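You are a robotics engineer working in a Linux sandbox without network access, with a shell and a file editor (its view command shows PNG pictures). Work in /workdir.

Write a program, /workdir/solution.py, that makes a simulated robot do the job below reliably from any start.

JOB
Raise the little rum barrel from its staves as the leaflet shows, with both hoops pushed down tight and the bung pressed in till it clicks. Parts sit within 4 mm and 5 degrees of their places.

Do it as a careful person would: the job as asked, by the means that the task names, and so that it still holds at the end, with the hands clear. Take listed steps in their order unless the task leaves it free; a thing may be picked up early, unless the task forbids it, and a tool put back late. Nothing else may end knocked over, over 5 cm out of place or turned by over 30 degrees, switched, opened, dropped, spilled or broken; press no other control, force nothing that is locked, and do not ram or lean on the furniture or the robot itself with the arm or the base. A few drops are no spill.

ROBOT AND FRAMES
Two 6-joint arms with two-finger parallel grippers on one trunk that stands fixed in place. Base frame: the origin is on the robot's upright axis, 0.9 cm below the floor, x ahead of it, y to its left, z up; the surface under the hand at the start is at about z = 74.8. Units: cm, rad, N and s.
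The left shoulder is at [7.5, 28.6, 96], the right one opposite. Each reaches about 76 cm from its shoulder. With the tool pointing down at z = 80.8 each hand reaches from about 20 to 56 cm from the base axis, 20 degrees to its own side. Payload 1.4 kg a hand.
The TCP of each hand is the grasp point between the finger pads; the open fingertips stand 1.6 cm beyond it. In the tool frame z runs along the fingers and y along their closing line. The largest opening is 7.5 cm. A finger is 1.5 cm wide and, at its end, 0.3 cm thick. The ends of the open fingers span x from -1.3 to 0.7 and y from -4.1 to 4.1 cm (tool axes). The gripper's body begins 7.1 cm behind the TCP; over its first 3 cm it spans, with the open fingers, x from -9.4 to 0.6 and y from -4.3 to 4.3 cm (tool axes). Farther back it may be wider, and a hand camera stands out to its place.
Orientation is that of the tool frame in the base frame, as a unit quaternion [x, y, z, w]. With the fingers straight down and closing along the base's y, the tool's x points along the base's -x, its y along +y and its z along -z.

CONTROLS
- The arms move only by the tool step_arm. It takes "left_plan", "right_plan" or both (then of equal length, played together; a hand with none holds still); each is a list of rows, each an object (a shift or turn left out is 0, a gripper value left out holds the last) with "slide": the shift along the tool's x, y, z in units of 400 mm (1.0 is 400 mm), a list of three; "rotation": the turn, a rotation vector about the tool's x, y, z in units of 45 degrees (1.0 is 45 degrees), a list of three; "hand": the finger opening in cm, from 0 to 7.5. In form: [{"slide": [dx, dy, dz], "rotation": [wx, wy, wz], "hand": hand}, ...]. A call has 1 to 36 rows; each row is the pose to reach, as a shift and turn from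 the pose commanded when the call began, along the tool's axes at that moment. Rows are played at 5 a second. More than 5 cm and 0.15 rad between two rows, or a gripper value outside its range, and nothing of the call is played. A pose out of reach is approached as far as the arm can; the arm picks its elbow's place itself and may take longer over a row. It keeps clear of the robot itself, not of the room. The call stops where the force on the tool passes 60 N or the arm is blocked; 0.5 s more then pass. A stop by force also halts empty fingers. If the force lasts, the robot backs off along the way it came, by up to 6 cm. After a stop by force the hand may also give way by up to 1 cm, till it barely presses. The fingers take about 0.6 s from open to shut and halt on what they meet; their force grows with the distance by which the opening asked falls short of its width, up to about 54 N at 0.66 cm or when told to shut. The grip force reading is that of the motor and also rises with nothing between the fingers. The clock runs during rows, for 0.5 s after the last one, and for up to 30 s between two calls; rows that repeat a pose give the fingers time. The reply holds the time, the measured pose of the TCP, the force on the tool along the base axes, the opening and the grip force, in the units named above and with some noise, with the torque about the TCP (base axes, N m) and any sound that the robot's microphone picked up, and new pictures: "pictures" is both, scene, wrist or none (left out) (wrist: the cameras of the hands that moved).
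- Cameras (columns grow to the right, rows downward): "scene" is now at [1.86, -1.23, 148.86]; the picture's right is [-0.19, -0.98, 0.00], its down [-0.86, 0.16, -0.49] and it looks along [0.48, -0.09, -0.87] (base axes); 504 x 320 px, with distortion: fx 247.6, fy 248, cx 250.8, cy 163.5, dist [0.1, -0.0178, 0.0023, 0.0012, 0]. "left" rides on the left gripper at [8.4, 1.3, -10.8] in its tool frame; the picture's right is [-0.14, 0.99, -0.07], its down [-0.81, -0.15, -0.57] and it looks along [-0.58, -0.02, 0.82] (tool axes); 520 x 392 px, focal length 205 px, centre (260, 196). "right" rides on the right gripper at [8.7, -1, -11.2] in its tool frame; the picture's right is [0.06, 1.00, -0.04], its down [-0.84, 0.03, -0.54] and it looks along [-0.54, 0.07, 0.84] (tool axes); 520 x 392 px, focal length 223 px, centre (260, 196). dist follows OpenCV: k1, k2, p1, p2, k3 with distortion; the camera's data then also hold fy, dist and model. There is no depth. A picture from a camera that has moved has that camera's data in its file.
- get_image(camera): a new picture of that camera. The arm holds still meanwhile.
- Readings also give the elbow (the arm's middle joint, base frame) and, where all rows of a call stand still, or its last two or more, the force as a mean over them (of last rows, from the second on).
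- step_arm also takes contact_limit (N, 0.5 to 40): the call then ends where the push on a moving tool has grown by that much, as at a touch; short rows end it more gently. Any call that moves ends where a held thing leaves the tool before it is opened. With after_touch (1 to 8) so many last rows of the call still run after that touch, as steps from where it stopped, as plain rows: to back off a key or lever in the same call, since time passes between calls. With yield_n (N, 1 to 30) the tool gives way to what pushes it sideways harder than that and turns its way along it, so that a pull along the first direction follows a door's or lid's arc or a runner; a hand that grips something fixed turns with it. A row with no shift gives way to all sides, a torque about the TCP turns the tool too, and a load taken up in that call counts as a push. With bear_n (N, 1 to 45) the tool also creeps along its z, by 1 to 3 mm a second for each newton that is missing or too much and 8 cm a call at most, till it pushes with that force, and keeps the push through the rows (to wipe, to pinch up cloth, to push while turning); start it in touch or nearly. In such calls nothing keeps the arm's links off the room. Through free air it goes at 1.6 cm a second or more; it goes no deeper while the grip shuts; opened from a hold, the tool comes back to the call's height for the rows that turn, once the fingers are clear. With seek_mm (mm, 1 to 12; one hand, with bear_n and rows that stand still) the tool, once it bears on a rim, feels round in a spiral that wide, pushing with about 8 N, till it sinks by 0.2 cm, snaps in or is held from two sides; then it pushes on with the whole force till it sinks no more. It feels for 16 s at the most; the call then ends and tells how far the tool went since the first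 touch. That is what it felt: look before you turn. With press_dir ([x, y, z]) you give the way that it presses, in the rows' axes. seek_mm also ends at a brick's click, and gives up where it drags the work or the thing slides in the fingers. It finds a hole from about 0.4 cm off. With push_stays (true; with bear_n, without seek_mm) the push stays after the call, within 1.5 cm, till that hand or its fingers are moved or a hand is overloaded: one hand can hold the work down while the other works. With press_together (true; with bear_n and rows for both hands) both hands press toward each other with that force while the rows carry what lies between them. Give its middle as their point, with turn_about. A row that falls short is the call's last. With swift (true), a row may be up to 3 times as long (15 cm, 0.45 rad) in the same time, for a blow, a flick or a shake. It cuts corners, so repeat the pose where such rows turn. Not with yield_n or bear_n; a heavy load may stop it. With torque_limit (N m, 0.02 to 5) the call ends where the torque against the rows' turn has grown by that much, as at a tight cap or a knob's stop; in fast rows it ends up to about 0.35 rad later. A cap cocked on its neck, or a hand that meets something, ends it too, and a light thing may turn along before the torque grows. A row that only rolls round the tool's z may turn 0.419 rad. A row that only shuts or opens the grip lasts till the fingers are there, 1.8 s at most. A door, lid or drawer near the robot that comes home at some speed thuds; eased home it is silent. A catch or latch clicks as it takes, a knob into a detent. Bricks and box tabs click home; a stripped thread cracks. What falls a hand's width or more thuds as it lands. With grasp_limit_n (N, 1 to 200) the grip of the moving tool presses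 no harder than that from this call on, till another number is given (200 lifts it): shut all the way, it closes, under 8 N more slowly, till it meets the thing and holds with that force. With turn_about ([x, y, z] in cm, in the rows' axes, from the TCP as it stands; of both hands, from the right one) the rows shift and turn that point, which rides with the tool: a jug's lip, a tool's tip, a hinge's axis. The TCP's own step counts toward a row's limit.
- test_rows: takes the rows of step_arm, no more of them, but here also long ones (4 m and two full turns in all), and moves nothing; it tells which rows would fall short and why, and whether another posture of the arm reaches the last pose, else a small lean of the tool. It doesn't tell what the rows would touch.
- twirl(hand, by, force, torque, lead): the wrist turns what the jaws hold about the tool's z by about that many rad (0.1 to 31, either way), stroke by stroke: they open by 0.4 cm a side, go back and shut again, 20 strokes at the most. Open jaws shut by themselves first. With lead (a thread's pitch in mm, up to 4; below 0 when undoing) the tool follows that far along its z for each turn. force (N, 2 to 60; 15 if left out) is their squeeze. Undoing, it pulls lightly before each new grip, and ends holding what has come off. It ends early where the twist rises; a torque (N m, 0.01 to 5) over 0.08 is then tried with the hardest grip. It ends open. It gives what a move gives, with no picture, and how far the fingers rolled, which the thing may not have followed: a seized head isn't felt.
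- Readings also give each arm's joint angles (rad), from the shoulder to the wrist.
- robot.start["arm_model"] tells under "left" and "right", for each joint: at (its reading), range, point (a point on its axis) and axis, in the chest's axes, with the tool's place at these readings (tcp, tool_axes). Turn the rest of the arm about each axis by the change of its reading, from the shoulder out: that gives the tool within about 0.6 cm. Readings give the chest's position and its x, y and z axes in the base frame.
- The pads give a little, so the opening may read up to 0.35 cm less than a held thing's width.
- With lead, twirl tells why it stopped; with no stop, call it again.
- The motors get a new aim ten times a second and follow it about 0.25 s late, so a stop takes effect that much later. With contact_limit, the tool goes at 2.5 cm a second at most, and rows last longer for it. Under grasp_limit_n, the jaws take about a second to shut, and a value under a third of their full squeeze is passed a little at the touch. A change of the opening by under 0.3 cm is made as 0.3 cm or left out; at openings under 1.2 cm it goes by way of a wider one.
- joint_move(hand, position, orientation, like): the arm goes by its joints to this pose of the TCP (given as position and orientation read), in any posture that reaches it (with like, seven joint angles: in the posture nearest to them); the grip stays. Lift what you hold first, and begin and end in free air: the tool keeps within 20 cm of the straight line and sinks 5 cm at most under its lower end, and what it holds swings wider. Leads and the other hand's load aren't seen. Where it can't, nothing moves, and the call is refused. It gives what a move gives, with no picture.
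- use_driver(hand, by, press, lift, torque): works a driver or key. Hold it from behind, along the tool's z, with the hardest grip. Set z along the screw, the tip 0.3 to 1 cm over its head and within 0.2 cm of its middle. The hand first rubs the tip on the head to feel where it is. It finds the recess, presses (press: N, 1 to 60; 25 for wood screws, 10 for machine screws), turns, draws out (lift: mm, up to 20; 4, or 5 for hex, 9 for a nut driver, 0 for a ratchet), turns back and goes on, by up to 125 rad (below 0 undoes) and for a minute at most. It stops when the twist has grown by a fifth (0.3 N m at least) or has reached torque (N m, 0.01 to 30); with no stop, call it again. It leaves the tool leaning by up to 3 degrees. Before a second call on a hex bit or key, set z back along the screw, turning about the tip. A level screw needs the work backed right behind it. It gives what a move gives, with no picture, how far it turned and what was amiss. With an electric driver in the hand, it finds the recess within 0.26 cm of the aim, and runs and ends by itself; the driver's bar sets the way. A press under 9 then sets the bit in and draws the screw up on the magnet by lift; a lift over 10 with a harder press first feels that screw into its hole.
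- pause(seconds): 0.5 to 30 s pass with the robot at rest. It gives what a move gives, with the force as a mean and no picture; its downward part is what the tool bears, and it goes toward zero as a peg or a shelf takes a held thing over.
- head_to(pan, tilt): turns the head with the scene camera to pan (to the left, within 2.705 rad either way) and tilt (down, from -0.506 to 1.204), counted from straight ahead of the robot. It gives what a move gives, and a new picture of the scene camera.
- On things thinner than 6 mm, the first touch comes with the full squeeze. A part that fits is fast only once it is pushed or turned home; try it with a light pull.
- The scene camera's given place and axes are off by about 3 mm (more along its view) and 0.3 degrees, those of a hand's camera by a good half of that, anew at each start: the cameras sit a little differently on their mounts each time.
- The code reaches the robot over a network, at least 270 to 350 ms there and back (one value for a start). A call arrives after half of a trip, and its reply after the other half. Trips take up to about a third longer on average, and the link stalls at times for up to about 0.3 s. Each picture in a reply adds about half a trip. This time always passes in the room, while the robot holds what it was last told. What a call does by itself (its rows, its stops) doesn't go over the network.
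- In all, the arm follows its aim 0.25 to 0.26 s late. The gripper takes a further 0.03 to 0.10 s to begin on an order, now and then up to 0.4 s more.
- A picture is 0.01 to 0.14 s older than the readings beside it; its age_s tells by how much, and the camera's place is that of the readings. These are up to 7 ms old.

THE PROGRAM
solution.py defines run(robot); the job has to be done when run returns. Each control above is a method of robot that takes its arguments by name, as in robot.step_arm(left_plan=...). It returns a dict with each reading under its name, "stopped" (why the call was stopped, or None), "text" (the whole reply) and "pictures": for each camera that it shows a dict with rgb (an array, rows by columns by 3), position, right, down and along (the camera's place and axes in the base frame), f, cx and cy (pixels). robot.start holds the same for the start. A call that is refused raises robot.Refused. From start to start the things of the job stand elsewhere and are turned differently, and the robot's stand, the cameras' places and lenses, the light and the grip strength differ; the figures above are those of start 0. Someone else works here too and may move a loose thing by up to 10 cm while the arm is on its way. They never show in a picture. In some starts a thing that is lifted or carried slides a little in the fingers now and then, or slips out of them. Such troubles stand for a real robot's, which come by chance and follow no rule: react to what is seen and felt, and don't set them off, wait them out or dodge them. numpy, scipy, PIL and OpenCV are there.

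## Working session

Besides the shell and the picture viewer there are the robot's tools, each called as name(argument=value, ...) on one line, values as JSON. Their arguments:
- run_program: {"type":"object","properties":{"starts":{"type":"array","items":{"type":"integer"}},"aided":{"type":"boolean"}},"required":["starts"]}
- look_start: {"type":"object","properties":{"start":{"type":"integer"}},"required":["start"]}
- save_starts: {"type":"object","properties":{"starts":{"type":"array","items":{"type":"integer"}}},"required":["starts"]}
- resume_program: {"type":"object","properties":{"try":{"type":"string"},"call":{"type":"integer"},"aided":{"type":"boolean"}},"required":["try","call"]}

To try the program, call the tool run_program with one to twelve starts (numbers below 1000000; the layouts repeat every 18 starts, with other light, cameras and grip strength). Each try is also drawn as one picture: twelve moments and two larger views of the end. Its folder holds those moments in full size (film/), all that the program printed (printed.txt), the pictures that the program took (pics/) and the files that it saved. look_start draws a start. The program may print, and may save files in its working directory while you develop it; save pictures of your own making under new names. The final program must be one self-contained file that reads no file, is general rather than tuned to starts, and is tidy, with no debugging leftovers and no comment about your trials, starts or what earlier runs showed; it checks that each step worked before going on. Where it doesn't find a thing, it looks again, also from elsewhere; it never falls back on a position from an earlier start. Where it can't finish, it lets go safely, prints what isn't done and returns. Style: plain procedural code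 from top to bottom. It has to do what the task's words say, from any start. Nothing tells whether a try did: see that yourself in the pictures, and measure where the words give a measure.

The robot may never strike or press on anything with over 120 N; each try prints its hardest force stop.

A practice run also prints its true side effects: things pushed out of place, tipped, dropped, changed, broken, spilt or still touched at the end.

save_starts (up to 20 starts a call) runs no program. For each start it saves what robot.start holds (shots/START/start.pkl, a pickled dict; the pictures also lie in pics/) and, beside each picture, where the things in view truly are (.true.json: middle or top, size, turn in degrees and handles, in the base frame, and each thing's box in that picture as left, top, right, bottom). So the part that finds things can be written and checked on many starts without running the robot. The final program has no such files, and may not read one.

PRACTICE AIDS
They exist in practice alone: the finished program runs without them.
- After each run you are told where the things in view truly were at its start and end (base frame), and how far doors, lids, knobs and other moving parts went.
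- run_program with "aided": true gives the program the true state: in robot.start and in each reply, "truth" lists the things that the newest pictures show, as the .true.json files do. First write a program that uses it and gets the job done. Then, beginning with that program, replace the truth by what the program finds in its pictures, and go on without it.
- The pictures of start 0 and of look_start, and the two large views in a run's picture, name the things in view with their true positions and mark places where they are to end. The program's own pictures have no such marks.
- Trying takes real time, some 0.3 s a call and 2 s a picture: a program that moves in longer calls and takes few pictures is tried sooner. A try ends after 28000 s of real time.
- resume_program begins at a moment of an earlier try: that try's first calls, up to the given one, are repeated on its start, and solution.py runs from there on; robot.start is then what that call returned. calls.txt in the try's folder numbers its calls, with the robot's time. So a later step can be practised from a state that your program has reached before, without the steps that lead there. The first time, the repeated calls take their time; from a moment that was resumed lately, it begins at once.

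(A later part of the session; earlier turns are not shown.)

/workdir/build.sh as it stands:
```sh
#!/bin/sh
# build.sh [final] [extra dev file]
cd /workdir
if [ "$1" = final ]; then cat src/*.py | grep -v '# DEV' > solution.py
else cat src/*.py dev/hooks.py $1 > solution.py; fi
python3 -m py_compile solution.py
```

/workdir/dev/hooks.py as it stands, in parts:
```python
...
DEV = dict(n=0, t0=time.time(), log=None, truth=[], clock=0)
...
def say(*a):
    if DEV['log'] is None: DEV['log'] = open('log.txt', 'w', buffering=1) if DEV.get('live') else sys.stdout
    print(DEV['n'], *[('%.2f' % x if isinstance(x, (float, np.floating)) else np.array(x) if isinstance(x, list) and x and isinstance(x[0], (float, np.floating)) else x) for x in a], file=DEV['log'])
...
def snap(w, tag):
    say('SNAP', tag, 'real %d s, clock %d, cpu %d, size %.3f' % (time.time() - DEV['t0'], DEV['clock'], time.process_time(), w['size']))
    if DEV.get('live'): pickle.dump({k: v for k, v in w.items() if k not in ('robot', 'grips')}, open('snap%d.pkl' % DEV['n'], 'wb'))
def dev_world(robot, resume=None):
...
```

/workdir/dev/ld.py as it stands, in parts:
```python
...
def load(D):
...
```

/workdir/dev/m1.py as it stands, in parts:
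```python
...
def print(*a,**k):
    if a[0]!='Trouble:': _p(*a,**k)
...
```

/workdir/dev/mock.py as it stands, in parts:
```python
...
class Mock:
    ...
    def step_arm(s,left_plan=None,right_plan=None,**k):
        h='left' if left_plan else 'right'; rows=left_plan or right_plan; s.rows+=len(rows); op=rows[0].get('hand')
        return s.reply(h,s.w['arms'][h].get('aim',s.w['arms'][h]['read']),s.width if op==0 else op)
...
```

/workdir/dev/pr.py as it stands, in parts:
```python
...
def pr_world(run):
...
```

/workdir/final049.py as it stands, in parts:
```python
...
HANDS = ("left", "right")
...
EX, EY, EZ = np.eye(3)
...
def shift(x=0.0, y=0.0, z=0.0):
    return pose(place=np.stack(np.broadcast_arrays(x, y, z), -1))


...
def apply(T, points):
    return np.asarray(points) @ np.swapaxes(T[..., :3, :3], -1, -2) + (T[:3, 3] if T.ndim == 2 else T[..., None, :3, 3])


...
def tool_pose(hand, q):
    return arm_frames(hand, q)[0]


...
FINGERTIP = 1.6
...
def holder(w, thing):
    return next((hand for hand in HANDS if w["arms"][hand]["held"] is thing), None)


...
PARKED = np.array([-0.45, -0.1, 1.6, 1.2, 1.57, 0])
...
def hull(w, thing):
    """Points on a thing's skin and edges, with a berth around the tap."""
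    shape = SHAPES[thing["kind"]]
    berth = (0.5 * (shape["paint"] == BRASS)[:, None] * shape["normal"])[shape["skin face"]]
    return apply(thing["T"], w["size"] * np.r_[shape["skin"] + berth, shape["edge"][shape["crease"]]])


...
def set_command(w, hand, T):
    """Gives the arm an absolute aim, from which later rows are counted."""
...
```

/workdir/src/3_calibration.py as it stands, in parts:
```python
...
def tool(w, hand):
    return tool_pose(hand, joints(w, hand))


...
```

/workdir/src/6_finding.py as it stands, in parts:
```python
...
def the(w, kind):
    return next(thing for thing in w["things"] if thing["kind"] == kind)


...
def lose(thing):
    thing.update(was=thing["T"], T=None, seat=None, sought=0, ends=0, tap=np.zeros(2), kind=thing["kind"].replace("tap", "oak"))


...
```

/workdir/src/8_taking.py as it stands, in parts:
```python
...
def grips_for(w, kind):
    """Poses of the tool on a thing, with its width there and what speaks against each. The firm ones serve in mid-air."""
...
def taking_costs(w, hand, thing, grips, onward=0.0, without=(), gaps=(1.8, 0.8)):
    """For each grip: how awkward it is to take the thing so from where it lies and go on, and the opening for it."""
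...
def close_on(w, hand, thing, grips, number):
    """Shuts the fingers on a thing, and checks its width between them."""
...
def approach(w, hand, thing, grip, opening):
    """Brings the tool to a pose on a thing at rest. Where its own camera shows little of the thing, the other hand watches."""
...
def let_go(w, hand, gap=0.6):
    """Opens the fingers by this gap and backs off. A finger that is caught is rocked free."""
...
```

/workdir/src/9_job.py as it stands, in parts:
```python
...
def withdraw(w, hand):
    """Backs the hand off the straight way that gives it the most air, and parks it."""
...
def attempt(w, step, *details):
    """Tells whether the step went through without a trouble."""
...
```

View /workdir/pics/m.png

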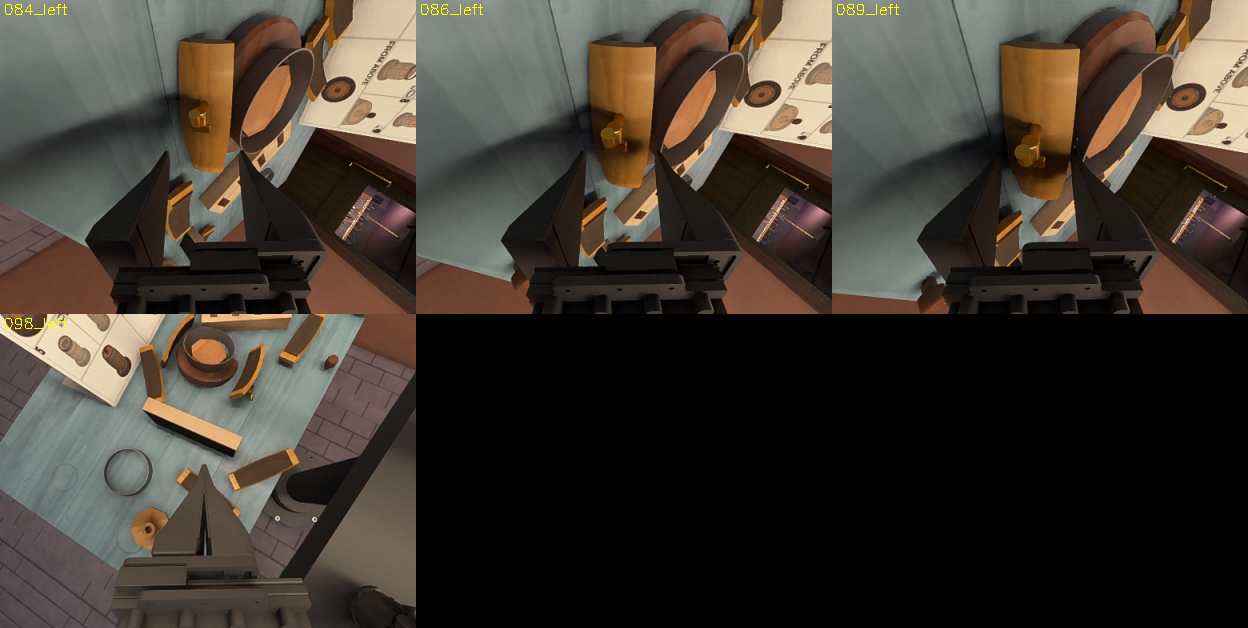

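```bash
cd /workdir && python - <<'EOF'
exec(open('/workdir/dev/pr.py').read())
w,V=pr_world('49_128'); pickle.dump((w,None),open('/workdir/dev/b128.pkl','wb'))
EOF
cat > dev/r6.py <<'EOF'
def true_foot(w, hand):
    w['robot'].get_image(camera=hand)
    say('TRUE', [(t['centre'], t['tilt'], t['yaw'], t.get('foot_top_z')) for t in DEV['truth'] if t['name'] == 'barrel foot'])
def run(robot):
    fresh = dev_world(robot)
    try:
        w, _ = pickle.load(open('/workdir/dev/b128.pkl', 'rb'))
        w.update(robot=fresh['robot'], grips={}, dbg=[], clicked=False)
        for hand in HANDS:
            w['arms'][hand].update({k: fresh['arms'][hand][k] for k in ('command', 'read', 'opening')}, adrift=True)
            set_command(w, hand, tool_pose(hand, PARKED))
        lose(the(w, 'head')); lose(the(w, 'tap stave'))
        any(attempt(w, look_around) for _ in range(3))
        foot, grips = the(w, 'foot'), grips_for(w, 'foot')
        snap(w, 'found'); true_foot(w, 'scene')
        say('foot', foot['T'][:3, 3], foot['T'][:3, 2], hull(w, foot)[:, 2].min() - w['table'])
        for rep in range(2):
            z = apply(foot['T'] @ grips['T'], FINGERTIP * EZ[None])[:, 0, 2]
            options = []
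            for hand in HANDS:
                c, o = taking_costs(w, hand, foot, grips, 10 * (z - z.min()))
                options.append((c.min(), hand, c.argmin(), o[c.argmin()]))
            cost, hand, n, opening = min(options); say(options, z[n] - z.min())
            approach(w, hand, foot, grips['T'][n], opening); close_on(w, hand, foot, grips, n); true_foot(w, hand)
            start = tool(w, hand)
            for h in (1.5, 3, 5, 8, 0.5):
                if not attempt(w, glide, hand, shift(0, 0, h) @ start): break
                true_foot(w, hand)
            if holder(w, foot): let_go(w, hand, 1.5)
            true_foot(w, hand); withdraw(w, hand)
            break
    except Exception:
        say(traceback.format_exc())
_nw = new_world
def new_world(robot):
    if not robot.start.get('pictures') or any(h not in robot.start['pictures'] for h in HANDS):
        robot.start['pictures'] = {h: robot.get_image(camera=h)['pictures'][h] for h in HANDS}
    return _nw(robot)
EOF
./build.sh dev/r6.py
```

```text
(no output)
```

resume_program(try="049_start128", call=78, aided=true)

```text
start 128: the program ran to its end; ended at 609 s after 179 calls; force stops 0; side effects: none; picture: runs/054_start128/film.png
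truly, at the start (base frame, cm): barrel foot middle [52.7, 2.7, 76.2], turned -92.0 degrees; tap stave middle [43.0, 1.4, 76.8], turned -174.0 degrees; oak stave middle [66.5, 14.0, 74.8], turned 43.0 degrees; oak stave middle [30.0, 18.9, 74.8], turned -31.0 degrees; oak stave middle [36.7, 31.4, 74.8], turned -93.0 degrees; oak stave middle [35.0, -36.1, 74.8], turned 16.0 degrees; oak stave middle [46.7, -39.7, 74.8], turned 165.0 degrees; oak stave middle [69.2, 3.8, 74.8], turned 45.0 degrees; oak stave middle [40.7, -14.7, 74.8], turned -179.0 degrees; wide hoop middle [69.7, -31.4, 74.5], turned -42.0 degrees; small hoop middle [56.7, 38.5, 74.3], turned 178.0 degrees; barrel head middle [37.3, -0.1, 74.8], turned -56.0 degrees; barrel bung middle [31.4, -12.3, 75.0], turned -174.0 degrees; bung block middle [42.6, -29.4, 76.6], turned -110.0 degrees; stave block middle [56.9, -13.0, 75.2], turned -55.0 degrees; stave block middle [48.5, 20.8, 77.4], turned -80.0 degrees
truly, at the end (base frame, cm): barrel foot middle [57.2, -3.5, 74.9], turned -112.0 degrees; tap stave middle [44.9, 1.2, 75.0], turned 22.0 degrees; oak stave middle [67.0, 14.8, 74.8], turned 46.0 degrees; oak stave middle [30.0, 18.9, 74.8], turned -31.0 degrees; oak stave middle [36.7, 31.4, 74.8], turned -93.0 degrees; oak stave middle [35.0, -36.1, 74.8], turned 16.0 degrees; oak stave middle [46.7, -39.7, 74.8], turned 165.0 degrees; oak stave middle [67.5, 2.9, 75.7], turned -175.0 degrees; oak stave middle [40.7, -14.7, 74.8], turned -179.0 degrees; wide hoop middle [69.7, -31.4, 74.5], turned -42.0 degrees; small hoop middle [56.7, 38.5, 74.3], turned 178.0 degrees; barrel head middle [43.3, 45.7, 74.8], turned 60.0 degrees; barrel bung middle [31.4, -12.3, 75.0], turned -174.0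 degrees; bung block middle [42.6, -29.4, 76.6], turned -110.0 degrees; stave block middle [48.5, 20.8, 77.4], turned -80.0 degrees
Trouble: no foot was found
```

```bash
cd /workdir; awk '/SNAP found/{p=1} p' $(ls -d runs/05*_start128 | tail -1)/log.txt | grep -v "look \|steer" | cut -c1-200
```

```text
154 SNAP found real 549 s, clock 561, cpu 30, size 1.016
155 TRUE [([57.2, -3.5, 74.9], 13, -112.0, [70.5, 79.4])]
155 foot [57.23 -2.91 72.97] [-0.07 -0.21  0.98] -2.85
155 [(np.float64(2.6977846340175367), 'left', np.int64(113), np.float64(2.1)), (np.float64(1.0463468276919123), 'right', np.int64(111), np.float64(2.1))] 0.04
156      . r [50.94 -9.66 80.88] op 2.11 F [-2  0  2] e [-1 -3  2  1 -6 -2]
159      . r [52.17 -9.26 78.1 ] op 2.11 F [-6 -2  3] e [-1 -3  6 -4  2 -3]
161      . r [53.02 -8.84 76.42] op 2.11 F [-5 -1  1] e [-1 -3  3  2  1  2]
163      . r [53.14 -8.76 76.39] op 0.27 F [-2 -2  1] e [-2  2 -5  5 -3  1]
164 TRUE [([57.2, -3.5, 74.9], 13, -112.0, [70.5, 79.4])]
165      . r [53.26 -8.74 76.68] op 0.27 F [  2   0 -12] e [ -1  27   7 -40   2   3]
166 TRUE [([57.2, -3.5, 74.9], 13, -112.0, [70.5, 79.4])]
167      . r [53.24 -8.75 76.81] op 0.27 F [  8   4 -19] e [  0  56  15 -74   2   2]
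168 TRUE [([57.2, -3.5, 74.9], 13, -112.0, [70.5, 79.4])]
169      . r [53.33 -8.93 76.93] op 0.27 F [  8   5 -29] e [   3   93   29 -120   16    4]
170 TRUE [([57.2, -3.5, 74.9], 13, -112.0, [70.5, 79.4])]
171      . r [53.26 -9.2  77.54] op 0.29 F [  5   4 -30] e [   7  141   30 -136   32    0]
172 TRUE [([57.2, -3.5, 74.9], 13, -112.0, [70.5, 79.4])]
173      . r [53.02 -8.75 77.05] op 0.26 F [ 3  1 -1] e [-4 -3 -5 16 -1  2]
174 TRUE [([57.2, -3.5, 74.9], 13, -112.0, [70.5, 79.4])]
175      . r [53.44 -8.28 77.36] op 1.79 F [ 1  0 -2] e [ -4  -4  -3 -12 -18   6]
176      . r [51.86 -9.13 80.21] op 1.75 F [ 4  2 -1] e [ 1  3  2  1  4 -3]
177 TRUE [([57.2, -3.5, 74.9], 13, -112.0, [70.5, 79.4])]
178      . r [ 32.8  -42.94 106.51] op 1.75 F [-1  1 -2] e [ 2  0 -4 -1  5  2]
```

```bash
cd /workdir; sed -n 86,98p runs/052_start113/calls.txt | tr '\n' ';'; cat > solution.py <<'EOF'
def run(robot):
    hand = min(("left", "right"), key=lambda h: robot.pause(seconds=0.5)[h + "_position"][2])
    def tell(r):
        print(r[hand + "_opening"], r[hand + "_grasp_force"], r[hand + "_wrist_force"], r["clock"], [l for l in r["text"].split("\n") if "heard" in l])
        t = robot.get_image(camera=hand)["truth"]
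        print("   ", [(x["name"][:8], x["centre"], x["tilt"]) for x in t if "foot" in x["name"] or "stave" in x["name"] and "block" not in x["name"] and abs(x["centre"][0] - r[hand + "_position"][0]) + abs(x["centre"][1] - r[hand + "_position"][1]) < 12])
    tell(robot.pause(seconds=0.5))
    for limit in (7, 200):
        tell(robot.step_arm(**{hand + "_plan": [{"hand": 0}, {}]}, grasp_limit_n=limit))
EOF
```

```text
86 168.3 s joint_move;87 168.7 s get_image;88 170.8 s step_arm;89 171.1 s get_image;90 172.8 s step_arm;91 173.1 s get_image;92 174.9 s step_arm;93 176.5 s step_arm;94 178.2 s step_arm;95 180.6 s step_arm;96 188.5 s step_arm;97 189.5 s joint_move;98 193.8 s step_arm;
```

resume_program(try="049_start128", call=73, aided=true)

```text
start 128: the program ran to its end; ended at 157 s after 8 calls; force stops 0; side effects: cask stave is still touched; picture: runs/055_start128/film.png
truly, at the start (base frame, cm): barrel foot middle [52.7, 2.7, 76.2], turned -92.0 degrees; tap stave middle [43.0, 1.4, 76.8], turned -174.0 degrees; oak stave middle [66.5, 14.0, 74.8], turned 43.0 degrees; oak stave middle [30.0, 18.9, 74.8], turned -31.0 degrees; oak stave middle [36.7, 31.4, 74.8], turned -93.0 degrees; oak stave middle [35.0, -36.1, 74.8], turned 16.0 degrees; oak stave middle [46.7, -39.7, 74.8], turned 165.0 degrees; oak stave middle [69.2, 3.8, 74.8], turned 45.0 degrees; oak stave middle [40.7, -14.7, 74.8], turned -179.0 degrees; wide hoop middle [69.7, -31.4, 74.5], turned -42.0 degrees; small hoop middle [56.7, 38.5, 74.3], turned 178.0 degrees; barrel head middle [37.3, -0.1, 74.8], turned -56.0 degrees; barrel bung middle [31.4, -12.3, 75.0], turned -174.0 degrees; bung block middle [42.6, -29.4, 76.6], turned -110.0 degrees;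 stave block middle [56.9, -13.0, 75.2], turned -55.0 degrees; stave block middle [48.5, 20.8, 77.4], turned -80.0 degrees
truly, at the end (base frame, cm): barrel foot middle [56.4, 2.4, 74.8], turned -92.0 degrees; tap stave middle [44.4, 1.1, 75.0], turned 22.0 degrees; oak stave middle [66.9, 14.4, 74.8], turned 50.0 degrees; oak stave middle [30.0, 18.9, 74.8], turned -31.0 degrees; oak stave middle [35.0, -36.1, 74.8], turned 16.0 degrees; oak stave middle [46.7, -39.7, 74.8], turned 165.0 degrees; oak stave middle [69.8, 3.6, 74.8], turned 35.0 degrees; oak stave middle [40.7, -14.7, 74.8], turned -179.0 degrees; wide hoop middle [69.7, -31.4, 74.5], turned -42.0 degrees; small hoop middle [56.7, 38.5, 74.3], turned 178.0 degrees; barrel head middle [43.3, 45.7, 74.8], turned 60.0 degrees; barrel bung middle [31.4, -12.3, 75.0], turned -174.0 degrees; stave block middle [56.9, -13.0, 75.2], turned -55.0 degrees; stave block middle [48.5, 20.8, 77.4], turned -80.0 degrees; bung block middle [42.6, -29.4, 76.6], turned -110.0 degrees; leaflet middle [83.0, 9.5, 85.9], turned -79.0 degrees
5.87 0.0 [-2.2, 1.9, 0.7] 150.8 []
    [('barrel f', [52.7, 2.7, 76.2], 0), ('tap stav', [43.0, 1.4, 76.8], 90)]
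3.01 6.0 [-1.3, 0.6, 5.2] 153.9 []
    [('barrel f', [53.1, 2.7, 76.2], 0), ('tap stav', [43.1, 1.1, 76.3], 90)]
1.1 49.7 [0.3, -0.6, 0.3] 155.9 []
    [('barrel f', [56.5, 3.1, 75.6], 0), ('tap stav', [44.4, 1.1, 75.0], 99)]
```

```bash
cd /workdir && cat build.sh && wc -l src/* && cat src/7_moving.py
```

```text
#!/bin/sh
# build.sh [final] [extra dev file]
cd /workdir
if [ "$1" = final ]; then cat src/*.py | grep -v '# DEV' > solution.py
else cat src/*.py dev/hooks.py $1 > solution.py; fi
python3 -m py_compile solution.py
   150 src/1_geometry.py
   168 src/2_shapes.py
   217 src/3_calibration.py
    74 src/4_vision.py
   185 src/5_fitting.py
   372 src/6_finding.py
   294 src/7_moving.py
   635 src/8_taking.py
   594 src/9_job.py
  2689 total


# ---------------------------------------------------------------- keeping clear of things

AIR = np.array([1.7, 1.6, 2.8, 1.8, 1.6])      # gaps kept on the way from place to place; the last is from the table's edge
PARKED = np.array([-0.45, -0.1, 1.6, 1.2, 1.57, 0])
DRAWN_IN = np.array([0.3, 0.25, 2.25, 0.95, 1.57, 0])
JOINT_WEIGHT = np.array([1.5, 1.5, 1.2, 0.8, 0.7, 0.5])
BALL_MARGIN = np.r_[np.tile(np.interp(FINGER_BALLS[:, 2], [-7, -1], [0.4, 0]), 2), [0.4] * len(PALM_BALLS), [1.0] * 10]
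CAMERA_BALL = len(BALL_MARGIN) - 11


def hull(w, thing):
    """Points on a thing's skin and edges, with a berth around the tap."""
    shape = SHAPES[thing["kind"]]
    berth = (0.5 * (shape["paint"] == BRASS)[:, None] * shape["normal"])[shape["skin face"]]
    return apply(thing["T"], w["size"] * np.r_[shape["skin"] + berth, shape["edge"][shape["crease"]]])


def scene_for(w, hand, opening=None, without=(), alone=False):
    """What this arm has to keep clear of, and what it carries."""
    arm, other = w["arms"][hand], w["arms"][OTHER[hand]]
    points = [hull(w, thing)[::4 if thing["kind"] == "leaflet" else 1]
              for thing in known(w, arm["held"], other["held"] if alone else None, *without)]
    points = np.concatenate(points + [np.zeros((1, 3))])
    scene = {"hand": hand, "opening": arm["opening"] if opening is None else opening, "load": np.zeros((0, 3)),
             "points": cKDTree(points, balanced_tree=False), "floor": w["table"], "misread": joint_errors(w, hand, DRAWN_IN),
             "other": None if alone else arm_balls(OTHER[hand], joints(w, OTHER[hand]), other["opening"])}
    return carrying(w, scene, arm["held"], arm["grip"]) if arm["held"] else scene


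def carrying(w, scene, thing, in_hand):
    points = SHAPES[thing["kind"]]["edge"]
    return scene | {"load": apply(in_hand, w["size"] * points[np.linspace(0, len(points) - 1, 90).astype(int)])}


def body_gaps(points):
    """How far these points are from the room that the robot keeps for its own body: chest plate, mast and shoulders."""
    x, y, z = np.moveaxis(points, -1, 0)
    beyond = np.array([[x - 16, x - 10, np.hypot(x - 6, abs(y) - 30) - 5.5], [z - 88, abs(y) - 11, z - 100]]).clip(0)
    return np.hypot(*beyond).min(0)


def gaps_around(scene, q):
    """For each posture: how far the arm is from the things and from all else, then the same for its load, up to 3 cm."""
    centres, radii = arm_balls(scene["hand"], q, scene["opening"])
    load, upper_arm = apply(tool_pose(scene["hand"], q), scene["load"]), centres[:, -2]
    centres, radii = np.concatenate([centres, load], 1), np.r_[radii + BALL_MARGIN, np.zeros(load.shape[1])]
    things, rest = np.zeros(centres.shape[:2]), centres[..., 2] - scene["floor"]
    as_read = np.concatenate([arm_balls(scene["hand"], q - scene["misread"], scene["opening"] + 2.5)[0], load], 1)
    rest = np.minimum(rest, body_gaps(np.array([centres + 1.5 * EX, as_read])).min(0))
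    rest[:, CAMERA_BALL] = np.minimum(rest[:, CAMERA_BALL], norm(centres[:, CAMERA_BALL] - upper_arm) - 4)
    for group, reach in ((radii < 1, 4), (radii >= 1, 9)):
        things[:, group] = scene["points"].query(centres[:, group], eps=0.03, distance_upper_bound=reach)[0]
    if scene["other"]:
        apart = cdist(centres.reshape(-1, 3), scene["other"][0]) - scene["other"][1]
        rest = np.minimum(rest, apart.min(1).reshape(rest.shape))
    return np.concatenate([part.min(-1, initial=3.0)
                           for part in np.split(np.array([things, rest]) - radii, [len(BALL_MARGIN)], -1)]).T


def clearance(scene, q):
    q = np.reshape(q, (-1, 6))
    return np.concatenate([gaps_around(scene, q[first:first + 1000]).min(1) for first in range(0, len(q), 1000)])


def joint_line(start, goal, step):
    return np.linspace(start, goal, int(norm((goal - start) * JOINT_WEIGHT) / step) + 2)


def tool_line(start, goal, step):
    change = difference(goal, start)
    shares = np.linspace(0, 1, int(max(norm(change[3:]), 15 * norm(change[:3])) / step) + 2)[1:]
    return np.array([nudged(start, share * change) for share in shares])


def plan_route(w, scene, start, goal):
    """Postures that lead from start to goal through free air, with any load kept over the table."""
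    def air(q):
        load = apply(tool_pose(scene["hand"], q), scene["load"])
        inside = inside_table(w, load.mean(1)) - 1 if len(scene["load"]) else np.full(len(q), 3.0)
        return np.c_[gaps_around(scene, q), inside]

    def passable(q):
        away = [end.min() + care * (end - end.min()) + 4 * norm((q - at) * JOINT_WEIGHT)[:, None]
                for end, at in zip(ends, (start, goal))]
        return (air(q) >= np.minimum(np.minimum(*away), 0.4 + care * (AIR - 0.4))).all(1)

    ends, trees = air(np.array([start, goal])) - 0.15, ([[start]], [[goal]])       # each entry of a tree is a route from that end
    for round_number in range(70):
        care = np.interp(round_number, [12, 60], [1, 0])
        tips = [np.array([route[-1] for route in tree]) for tree in trees]
        apart = cdist(tips[0] * JOINT_WEIGHT, tips[1] * JOINT_WEIGHT)
        for _ in range(min(round_number * 3 + 1, 6)):
            drawn = apart + w["dice"].uniform(0, 9, (len(apart), 1)) + w["dice"].uniform(0, 9, len(apart.T))
            a, b = np.unravel_index(drawn.argmin(), apart.shape)
            if passable(joint_line(tips[0][a], tips[1][b], 0.04)).all():
                route, short = trees[0][a] + trees[1][b][::-1], [0]
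                while short[-1] < len(route) - 1:
                    short.append(next(k for k in range(len(route) - 1, 0, -1)
                                      if k == short[-1] + 1 or passable(joint_line(route[short[-1]], route[k], 0.04)).all()))
                return [route[k] for k in short]
        for tree, tip in zip(trees, tips):
            roots, ways = w["dice"].choice(tip, 30), w["dice"].normal([0, -0.5, 0, 0, 0, 0], 1 / JOINT_WEIGHT, (30, 6))
            aims = (roots + ways * w["dice"].uniform(0.05, 0.7, (30, 1))).clip(JOINT_LOW + 0.15, JOINT_HIGH - 0.15)
            nearest = cdist(aims * JOINT_WEIGHT, tip * JOINT_WEIGHT).argmin(1)
            step = (aims - tip[nearest]) / np.maximum(norm((aims - tip[nearest]) * JOINT_WEIGHT) / 0.4, 1)[:, None]
            lines = tip[nearest] + np.linspace(0.1, 1, 10)[:, None, None] * step
            free = passable(lines.reshape(-1, 6)).reshape(10, -1).cumprod(0).sum(0)
            tree.extend([tree[nearest[k]] + [lines[free[k] - 2, k]] for k in np.flatnonzero(free > 1)])
    raise RuntimeError("no free way for the %s arm" % scene["hand"])


def postures(w, hand, poses):
    """True joint angles for these tool poses, and how far the motors then are from their stops."""
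    q = joints_for(hand, poses)
    made_up = q - joints_for(hand, shift(*-root_shift(w, hand)) @ poses)
    read = q - w["arms"][hand]["errors"][:6] - made_up / np.maximum(abs(made_up).max(-1, keepdims=True) / MOST_MADE_UP, 1)
    return q, np.minimum(joint_room(read), joint_room(q + [0, 0, 0.1, 0, 0, 0]))


# ---------------------------------------------------------------- moving and looking

def play_rows(w, hand, commands, opening=None, **manner):
    arm = w["arms"][hand]
    rows = [{"slide": (step[:3, 3] / 40).tolist(), "rotation": (Rotation.from_matrix(step[:3, :3]).as_rotvec() / EIGHTH).tolist()}
            for step in inverse(arm["command"]) @ commands]
    if opening is not None:
        rows[0]["hand"] = float(np.clip(opening, 0, 7.5))
    reply = w["robot"].step_arm(**{hand + "_plan": rows}, **manner)
    note_readings(w, reply)
    DEV['cmd'] = commands[-1]; dev_reply(w, hand, reply)  # DEV
    short = "out of reach" in reply["text"]
    arm.update(command=commands[-1], adrift=arm["adrift"] or short)
    if reply["stopped"] or short and not (arm["push"].any() or set_command(w, hand, commands[-1])):
        arm.update(command=read_pose(reply, hand), adrift=True, push=0 * EZ)
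        set_command(w, hand, arm["command"])
        check_hold(w, hand)
        raise RuntimeError("the %s arm was stopped: %s" % (hand, reply["stopped"] or "out of reach"))


def strain(w, hand, q, push):
    """How far the soft joints' commands have to lead them, to push so with the fingertips or with a held thing."""
    arm, T = w["arms"][hand], tool_pose(hand, q)
    if arm["held"]:
        return (push + WEIGHTS[arm["held"]["kind"]] * EZ) @ jacobian(hand, q, (T @ arm["grip"])[:3, 3])[3:] / STIFFNESS
    return push @ jacobian(hand, q, apply(T, FINGERTIP * EZ))[3:] / STIFFNESS


def follow(w, hand, path, opening=None, push=0 * EZ):
    """Goes through these true postures, leading each joint by what friction, load and push hold back."""
    arm = w["arms"][hand]
    at, way, lead, commands = arm["read"], arm["way"], np.zeros(6), [arm["command"]]
    errors = joint_errors(w, hand, at)
    for q, arm["push"] in zip(path, np.linspace(arm["push"] * push.any(), push, len(path) + 1)[1:]):
        errors = joint_errors(w, hand, q - joint_errors(w, hand, q - errors, way), way)
        way, lead = np.clip(way + (q - errors - at) / 0.003, -1, 1), np.clip(lead + 2.5 * (q - errors - at), -LAG, LAG)
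        at = q - errors
        motors = np.clip(at + lead + strain(w, hand, q, arm["push"]), JOINT_LOW - 0.02, JOINT_HIGH + 0.02)
        commands.extend(tool_line(commands[-1], tool_pose(hand, motors), 2.1))
    arm["aim"] = at  # DEV
    for first in range(1, len(commands), 36):
        play_rows(w, hand, commands[first:first + 36], opening)


def glide(w, hand, *poses, step=0.7, push=0 * EZ):
    """Moves the tool along straight lines through these poses."""
    line = np.concatenate([tool_line(a, b, step) for a, b in zip((tool(w, hand),) + poses, poses)])
    path, room = postures(w, hand, np.repeat(line, 1 + push.any() * 4 // len(line), 0))
    if room.min() < -0.05:
        raise RuntimeError("out of the %s arm's reach" % hand)
    follow(w, hand, path, push=push)


def bear(w, hand, push, *poses):
    """Pushes with this force while the tool passes over these poses, at whatever height it has got to."""
    sunk = tool(w, hand)[2, 3] - poses[0][2, 3]
    glide(w, hand, *shift(0, 0, sunk) @ poses, step=0.3, push=push)


def push_down(w, hand, T, force):
    """Pushes down at this pose. What would take too long a lead of the joints, the robot's own pressing adds,
    along the way in which the soft arm has to be led for a straight push."""
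    arm, q = w["arms"][hand], joints(w, hand)
    give = strain(w, hand, q, -EZ) - strain(w, hand, q, 0 * EZ)
    if not arm["adrift"] or not arm["push"].any():
        bear(w, hand, -min(force, 0.24 / abs(give).max(), 13 / norm(jacobian(hand, q, T[:3, 3])[3:] @ give)) * EZ, T)
    aim, missing = arm["command"], force + arm["push"][2]
    if missing > 2 or arm["adrift"]:
        turn, way = np.split(difference(tool_pose(hand, joints_for(hand, aim) + give), aim), 2)
        arm.update(adrift=True, push=-force * EZ)
        say("  creep", unit(way), np.degrees(missing * turn))  # DEV
        play_rows(w, hand, [nudged(aim, np.r_[share * missing * turn, 0, 0, 0]) for share in np.linspace(0.1, 3, 30).clip(max=1)],
                  bear_n=float(np.clip(-unit(way)[2] * force, 1, 45)), push_stays=True,
                  press_dir=(unit(way) @ aim[:3, :3]).tolist())


def ease_off(w, hand):
    """Ends a push, with the tool staying where it is."""
    w["arms"][hand]["push"] = 0 * EZ
    if not set_command(w, hand, tool_pose(hand, w["arms"][hand]["read"])):
        glide(w, hand, tool(w, hand))


def travel(w, hand, goal, opening=None):
    """Takes the arm to a posture through free air."""
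    arm = w["arms"][hand]
    scene = scene_for(w, hand, max(opening or 0, arm["opening"]))
    route = plan_route(w, scene, joints(w, hand), goal)
    path = np.concatenate([joint_line(a, b, 0.075) for a, b in zip(route, route[1:])])
    arm["trim"] = np.zeros(3)
    follow(w, hand, path, opening)
    if abs(arm["read"] - joints_for(hand, arm["command"])).max() > 0.12:
        ease_off(w, hand)
        raise RuntimeError("the %s arm was held up on its way" % hand)
    set_command(w, hand, arm["command"])
    check_hold(w, hand)


def set_command(w, hand, T):
    """Gives the arm an absolute aim, from which later rows are counted."""
    try:
        reply = w["robot"].joint_move(hand=hand, position=T[:3, 3].tolist(),
                                      orientation=Rotation.from_matrix(T[:3, :3]).as_quat().tolist())
    except w["robot"].Refused as refusal:
        print("refused", refusal)  # DEV
        return False
    note_readings(w, reply)
    w["arms"][hand].update(command=read_pose(reply, hand) if reply["stopped"] else T, adrift=bool(reply["stopped"]))
    return not reply["stopped"]


def set_fingers(w, hand, opening):
    play_rows(w, hand, [w["arms"][hand]["command"]] * 2, opening)


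def check_hold(w, hand):
    arm = w["arms"][hand]
    if arm["held"] and arm["opening"] < min(arm["width"] / 4, 0.3):
        thing, arm["held"] = arm["held"], None
        lose(thing)
        raise RuntimeError("the %s slipped out of the %s hand" % (thing["kind"], hand))


def picture(w, hand):
    reply = w["robot"].get_image(camera=hand)
    note_readings(w, reply)
    return new_view(w, hand, reply["pictures"][hand]) | {"call": DEV["n"]}  # DEV
    return new_view(w, hand, reply["pictures"][hand])


def look(w, *hands, reaches=(8, 4, 2)):
    """Takes pictures with these hands and corrects all beliefs by them."""
    views = [picture(w, hand) for hand in hands]
    for thing in known(w):
        forget(w, thing["terms"], np.repeat([0.015, 0.12] if holder(w, thing) else [0.002, 0.02], 3), 1.0)
    fit_world(w, views, reaches, PLAY / 4, 42)
    dev_look(w, views)  # DEV
    return views


def viewpoints(w, hand, point, distances, slopes):
    """Postures in which this hand's camera has the point in the free part of its picture, and the cameras' poses."""
    bearing, slope, distance, roll, aside = grid(np.arange(0, 6.2, 0.35), slopes, distances, np.arange(0, 6.2, 0.4),
                                                 [-0.35, 0, 0.35])
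    cameras = (shift(*point) @ spin(EZ, bearing) @ spin(EY, np.pi / 2 + slope) @ shift(0, 0, -distance) @ spin(EZ, roll)
               @ spin(EY, aside) @ spin(EX, -0.33))
    q, room = postures(w, hand, cameras @ inverse(mount(w, hand)))
    return q[room > 0.08], cameras[room > 0.08]


def first_clear(scene, q, cost, air):
    """The cheapest of these postures that has so much air around it."""
    order = np.argsort(cost)[:1500]
    for first in range(0, len(order), 50):
        clear = clearance(scene, q[order[first:first + 50]]) >= air
        if clear.any():
            return q[order[first + clear.argmax()]]
    return None


def watch(w, hand, point, working, facing=0 * EX):
    """Takes this hand to where its camera sees the point while the other arm is in the working postures."""
    centres, radii = arm_balls(OTHER[hand], working, 4)
    centres, radii = centres[:, radii > 1].reshape(-1, 3), np.tile(radii[radii > 1], len(working))
    q, cameras = viewpoints(w, hand, point, (20, 24, 29, 35), (0.35, 0.6, 0.85))
    sight = cameras[:, :3, 3] - point
    hidden = sum((cdist(point + share * sight, centres) < radii + 1).any(1) for share in (0.3, 0.45, 0.6, 0.8))
    alike = abs(unit(sight) @ unit((tool_pose(OTHER[hand], working[-1]) @ mount(w, OTHER[hand]))[:3, 3] - point))
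    cost = norm(sight) / 12 + 2 * hidden + alike - 0.8 * unit(sight) @ facing + 0.15 * norm((q - joints(w, hand)) * JOINT_WEIGHT)
    scene = scene_for(w, hand)
    scene["other"] = (np.r_[scene["other"][0], centres, [point]], np.r_[scene["other"][1], radii + 2, 7])
    best = first_clear(scene, q, cost, 2.5)
    travel(w, hand, PARKED if best is None else best)
```

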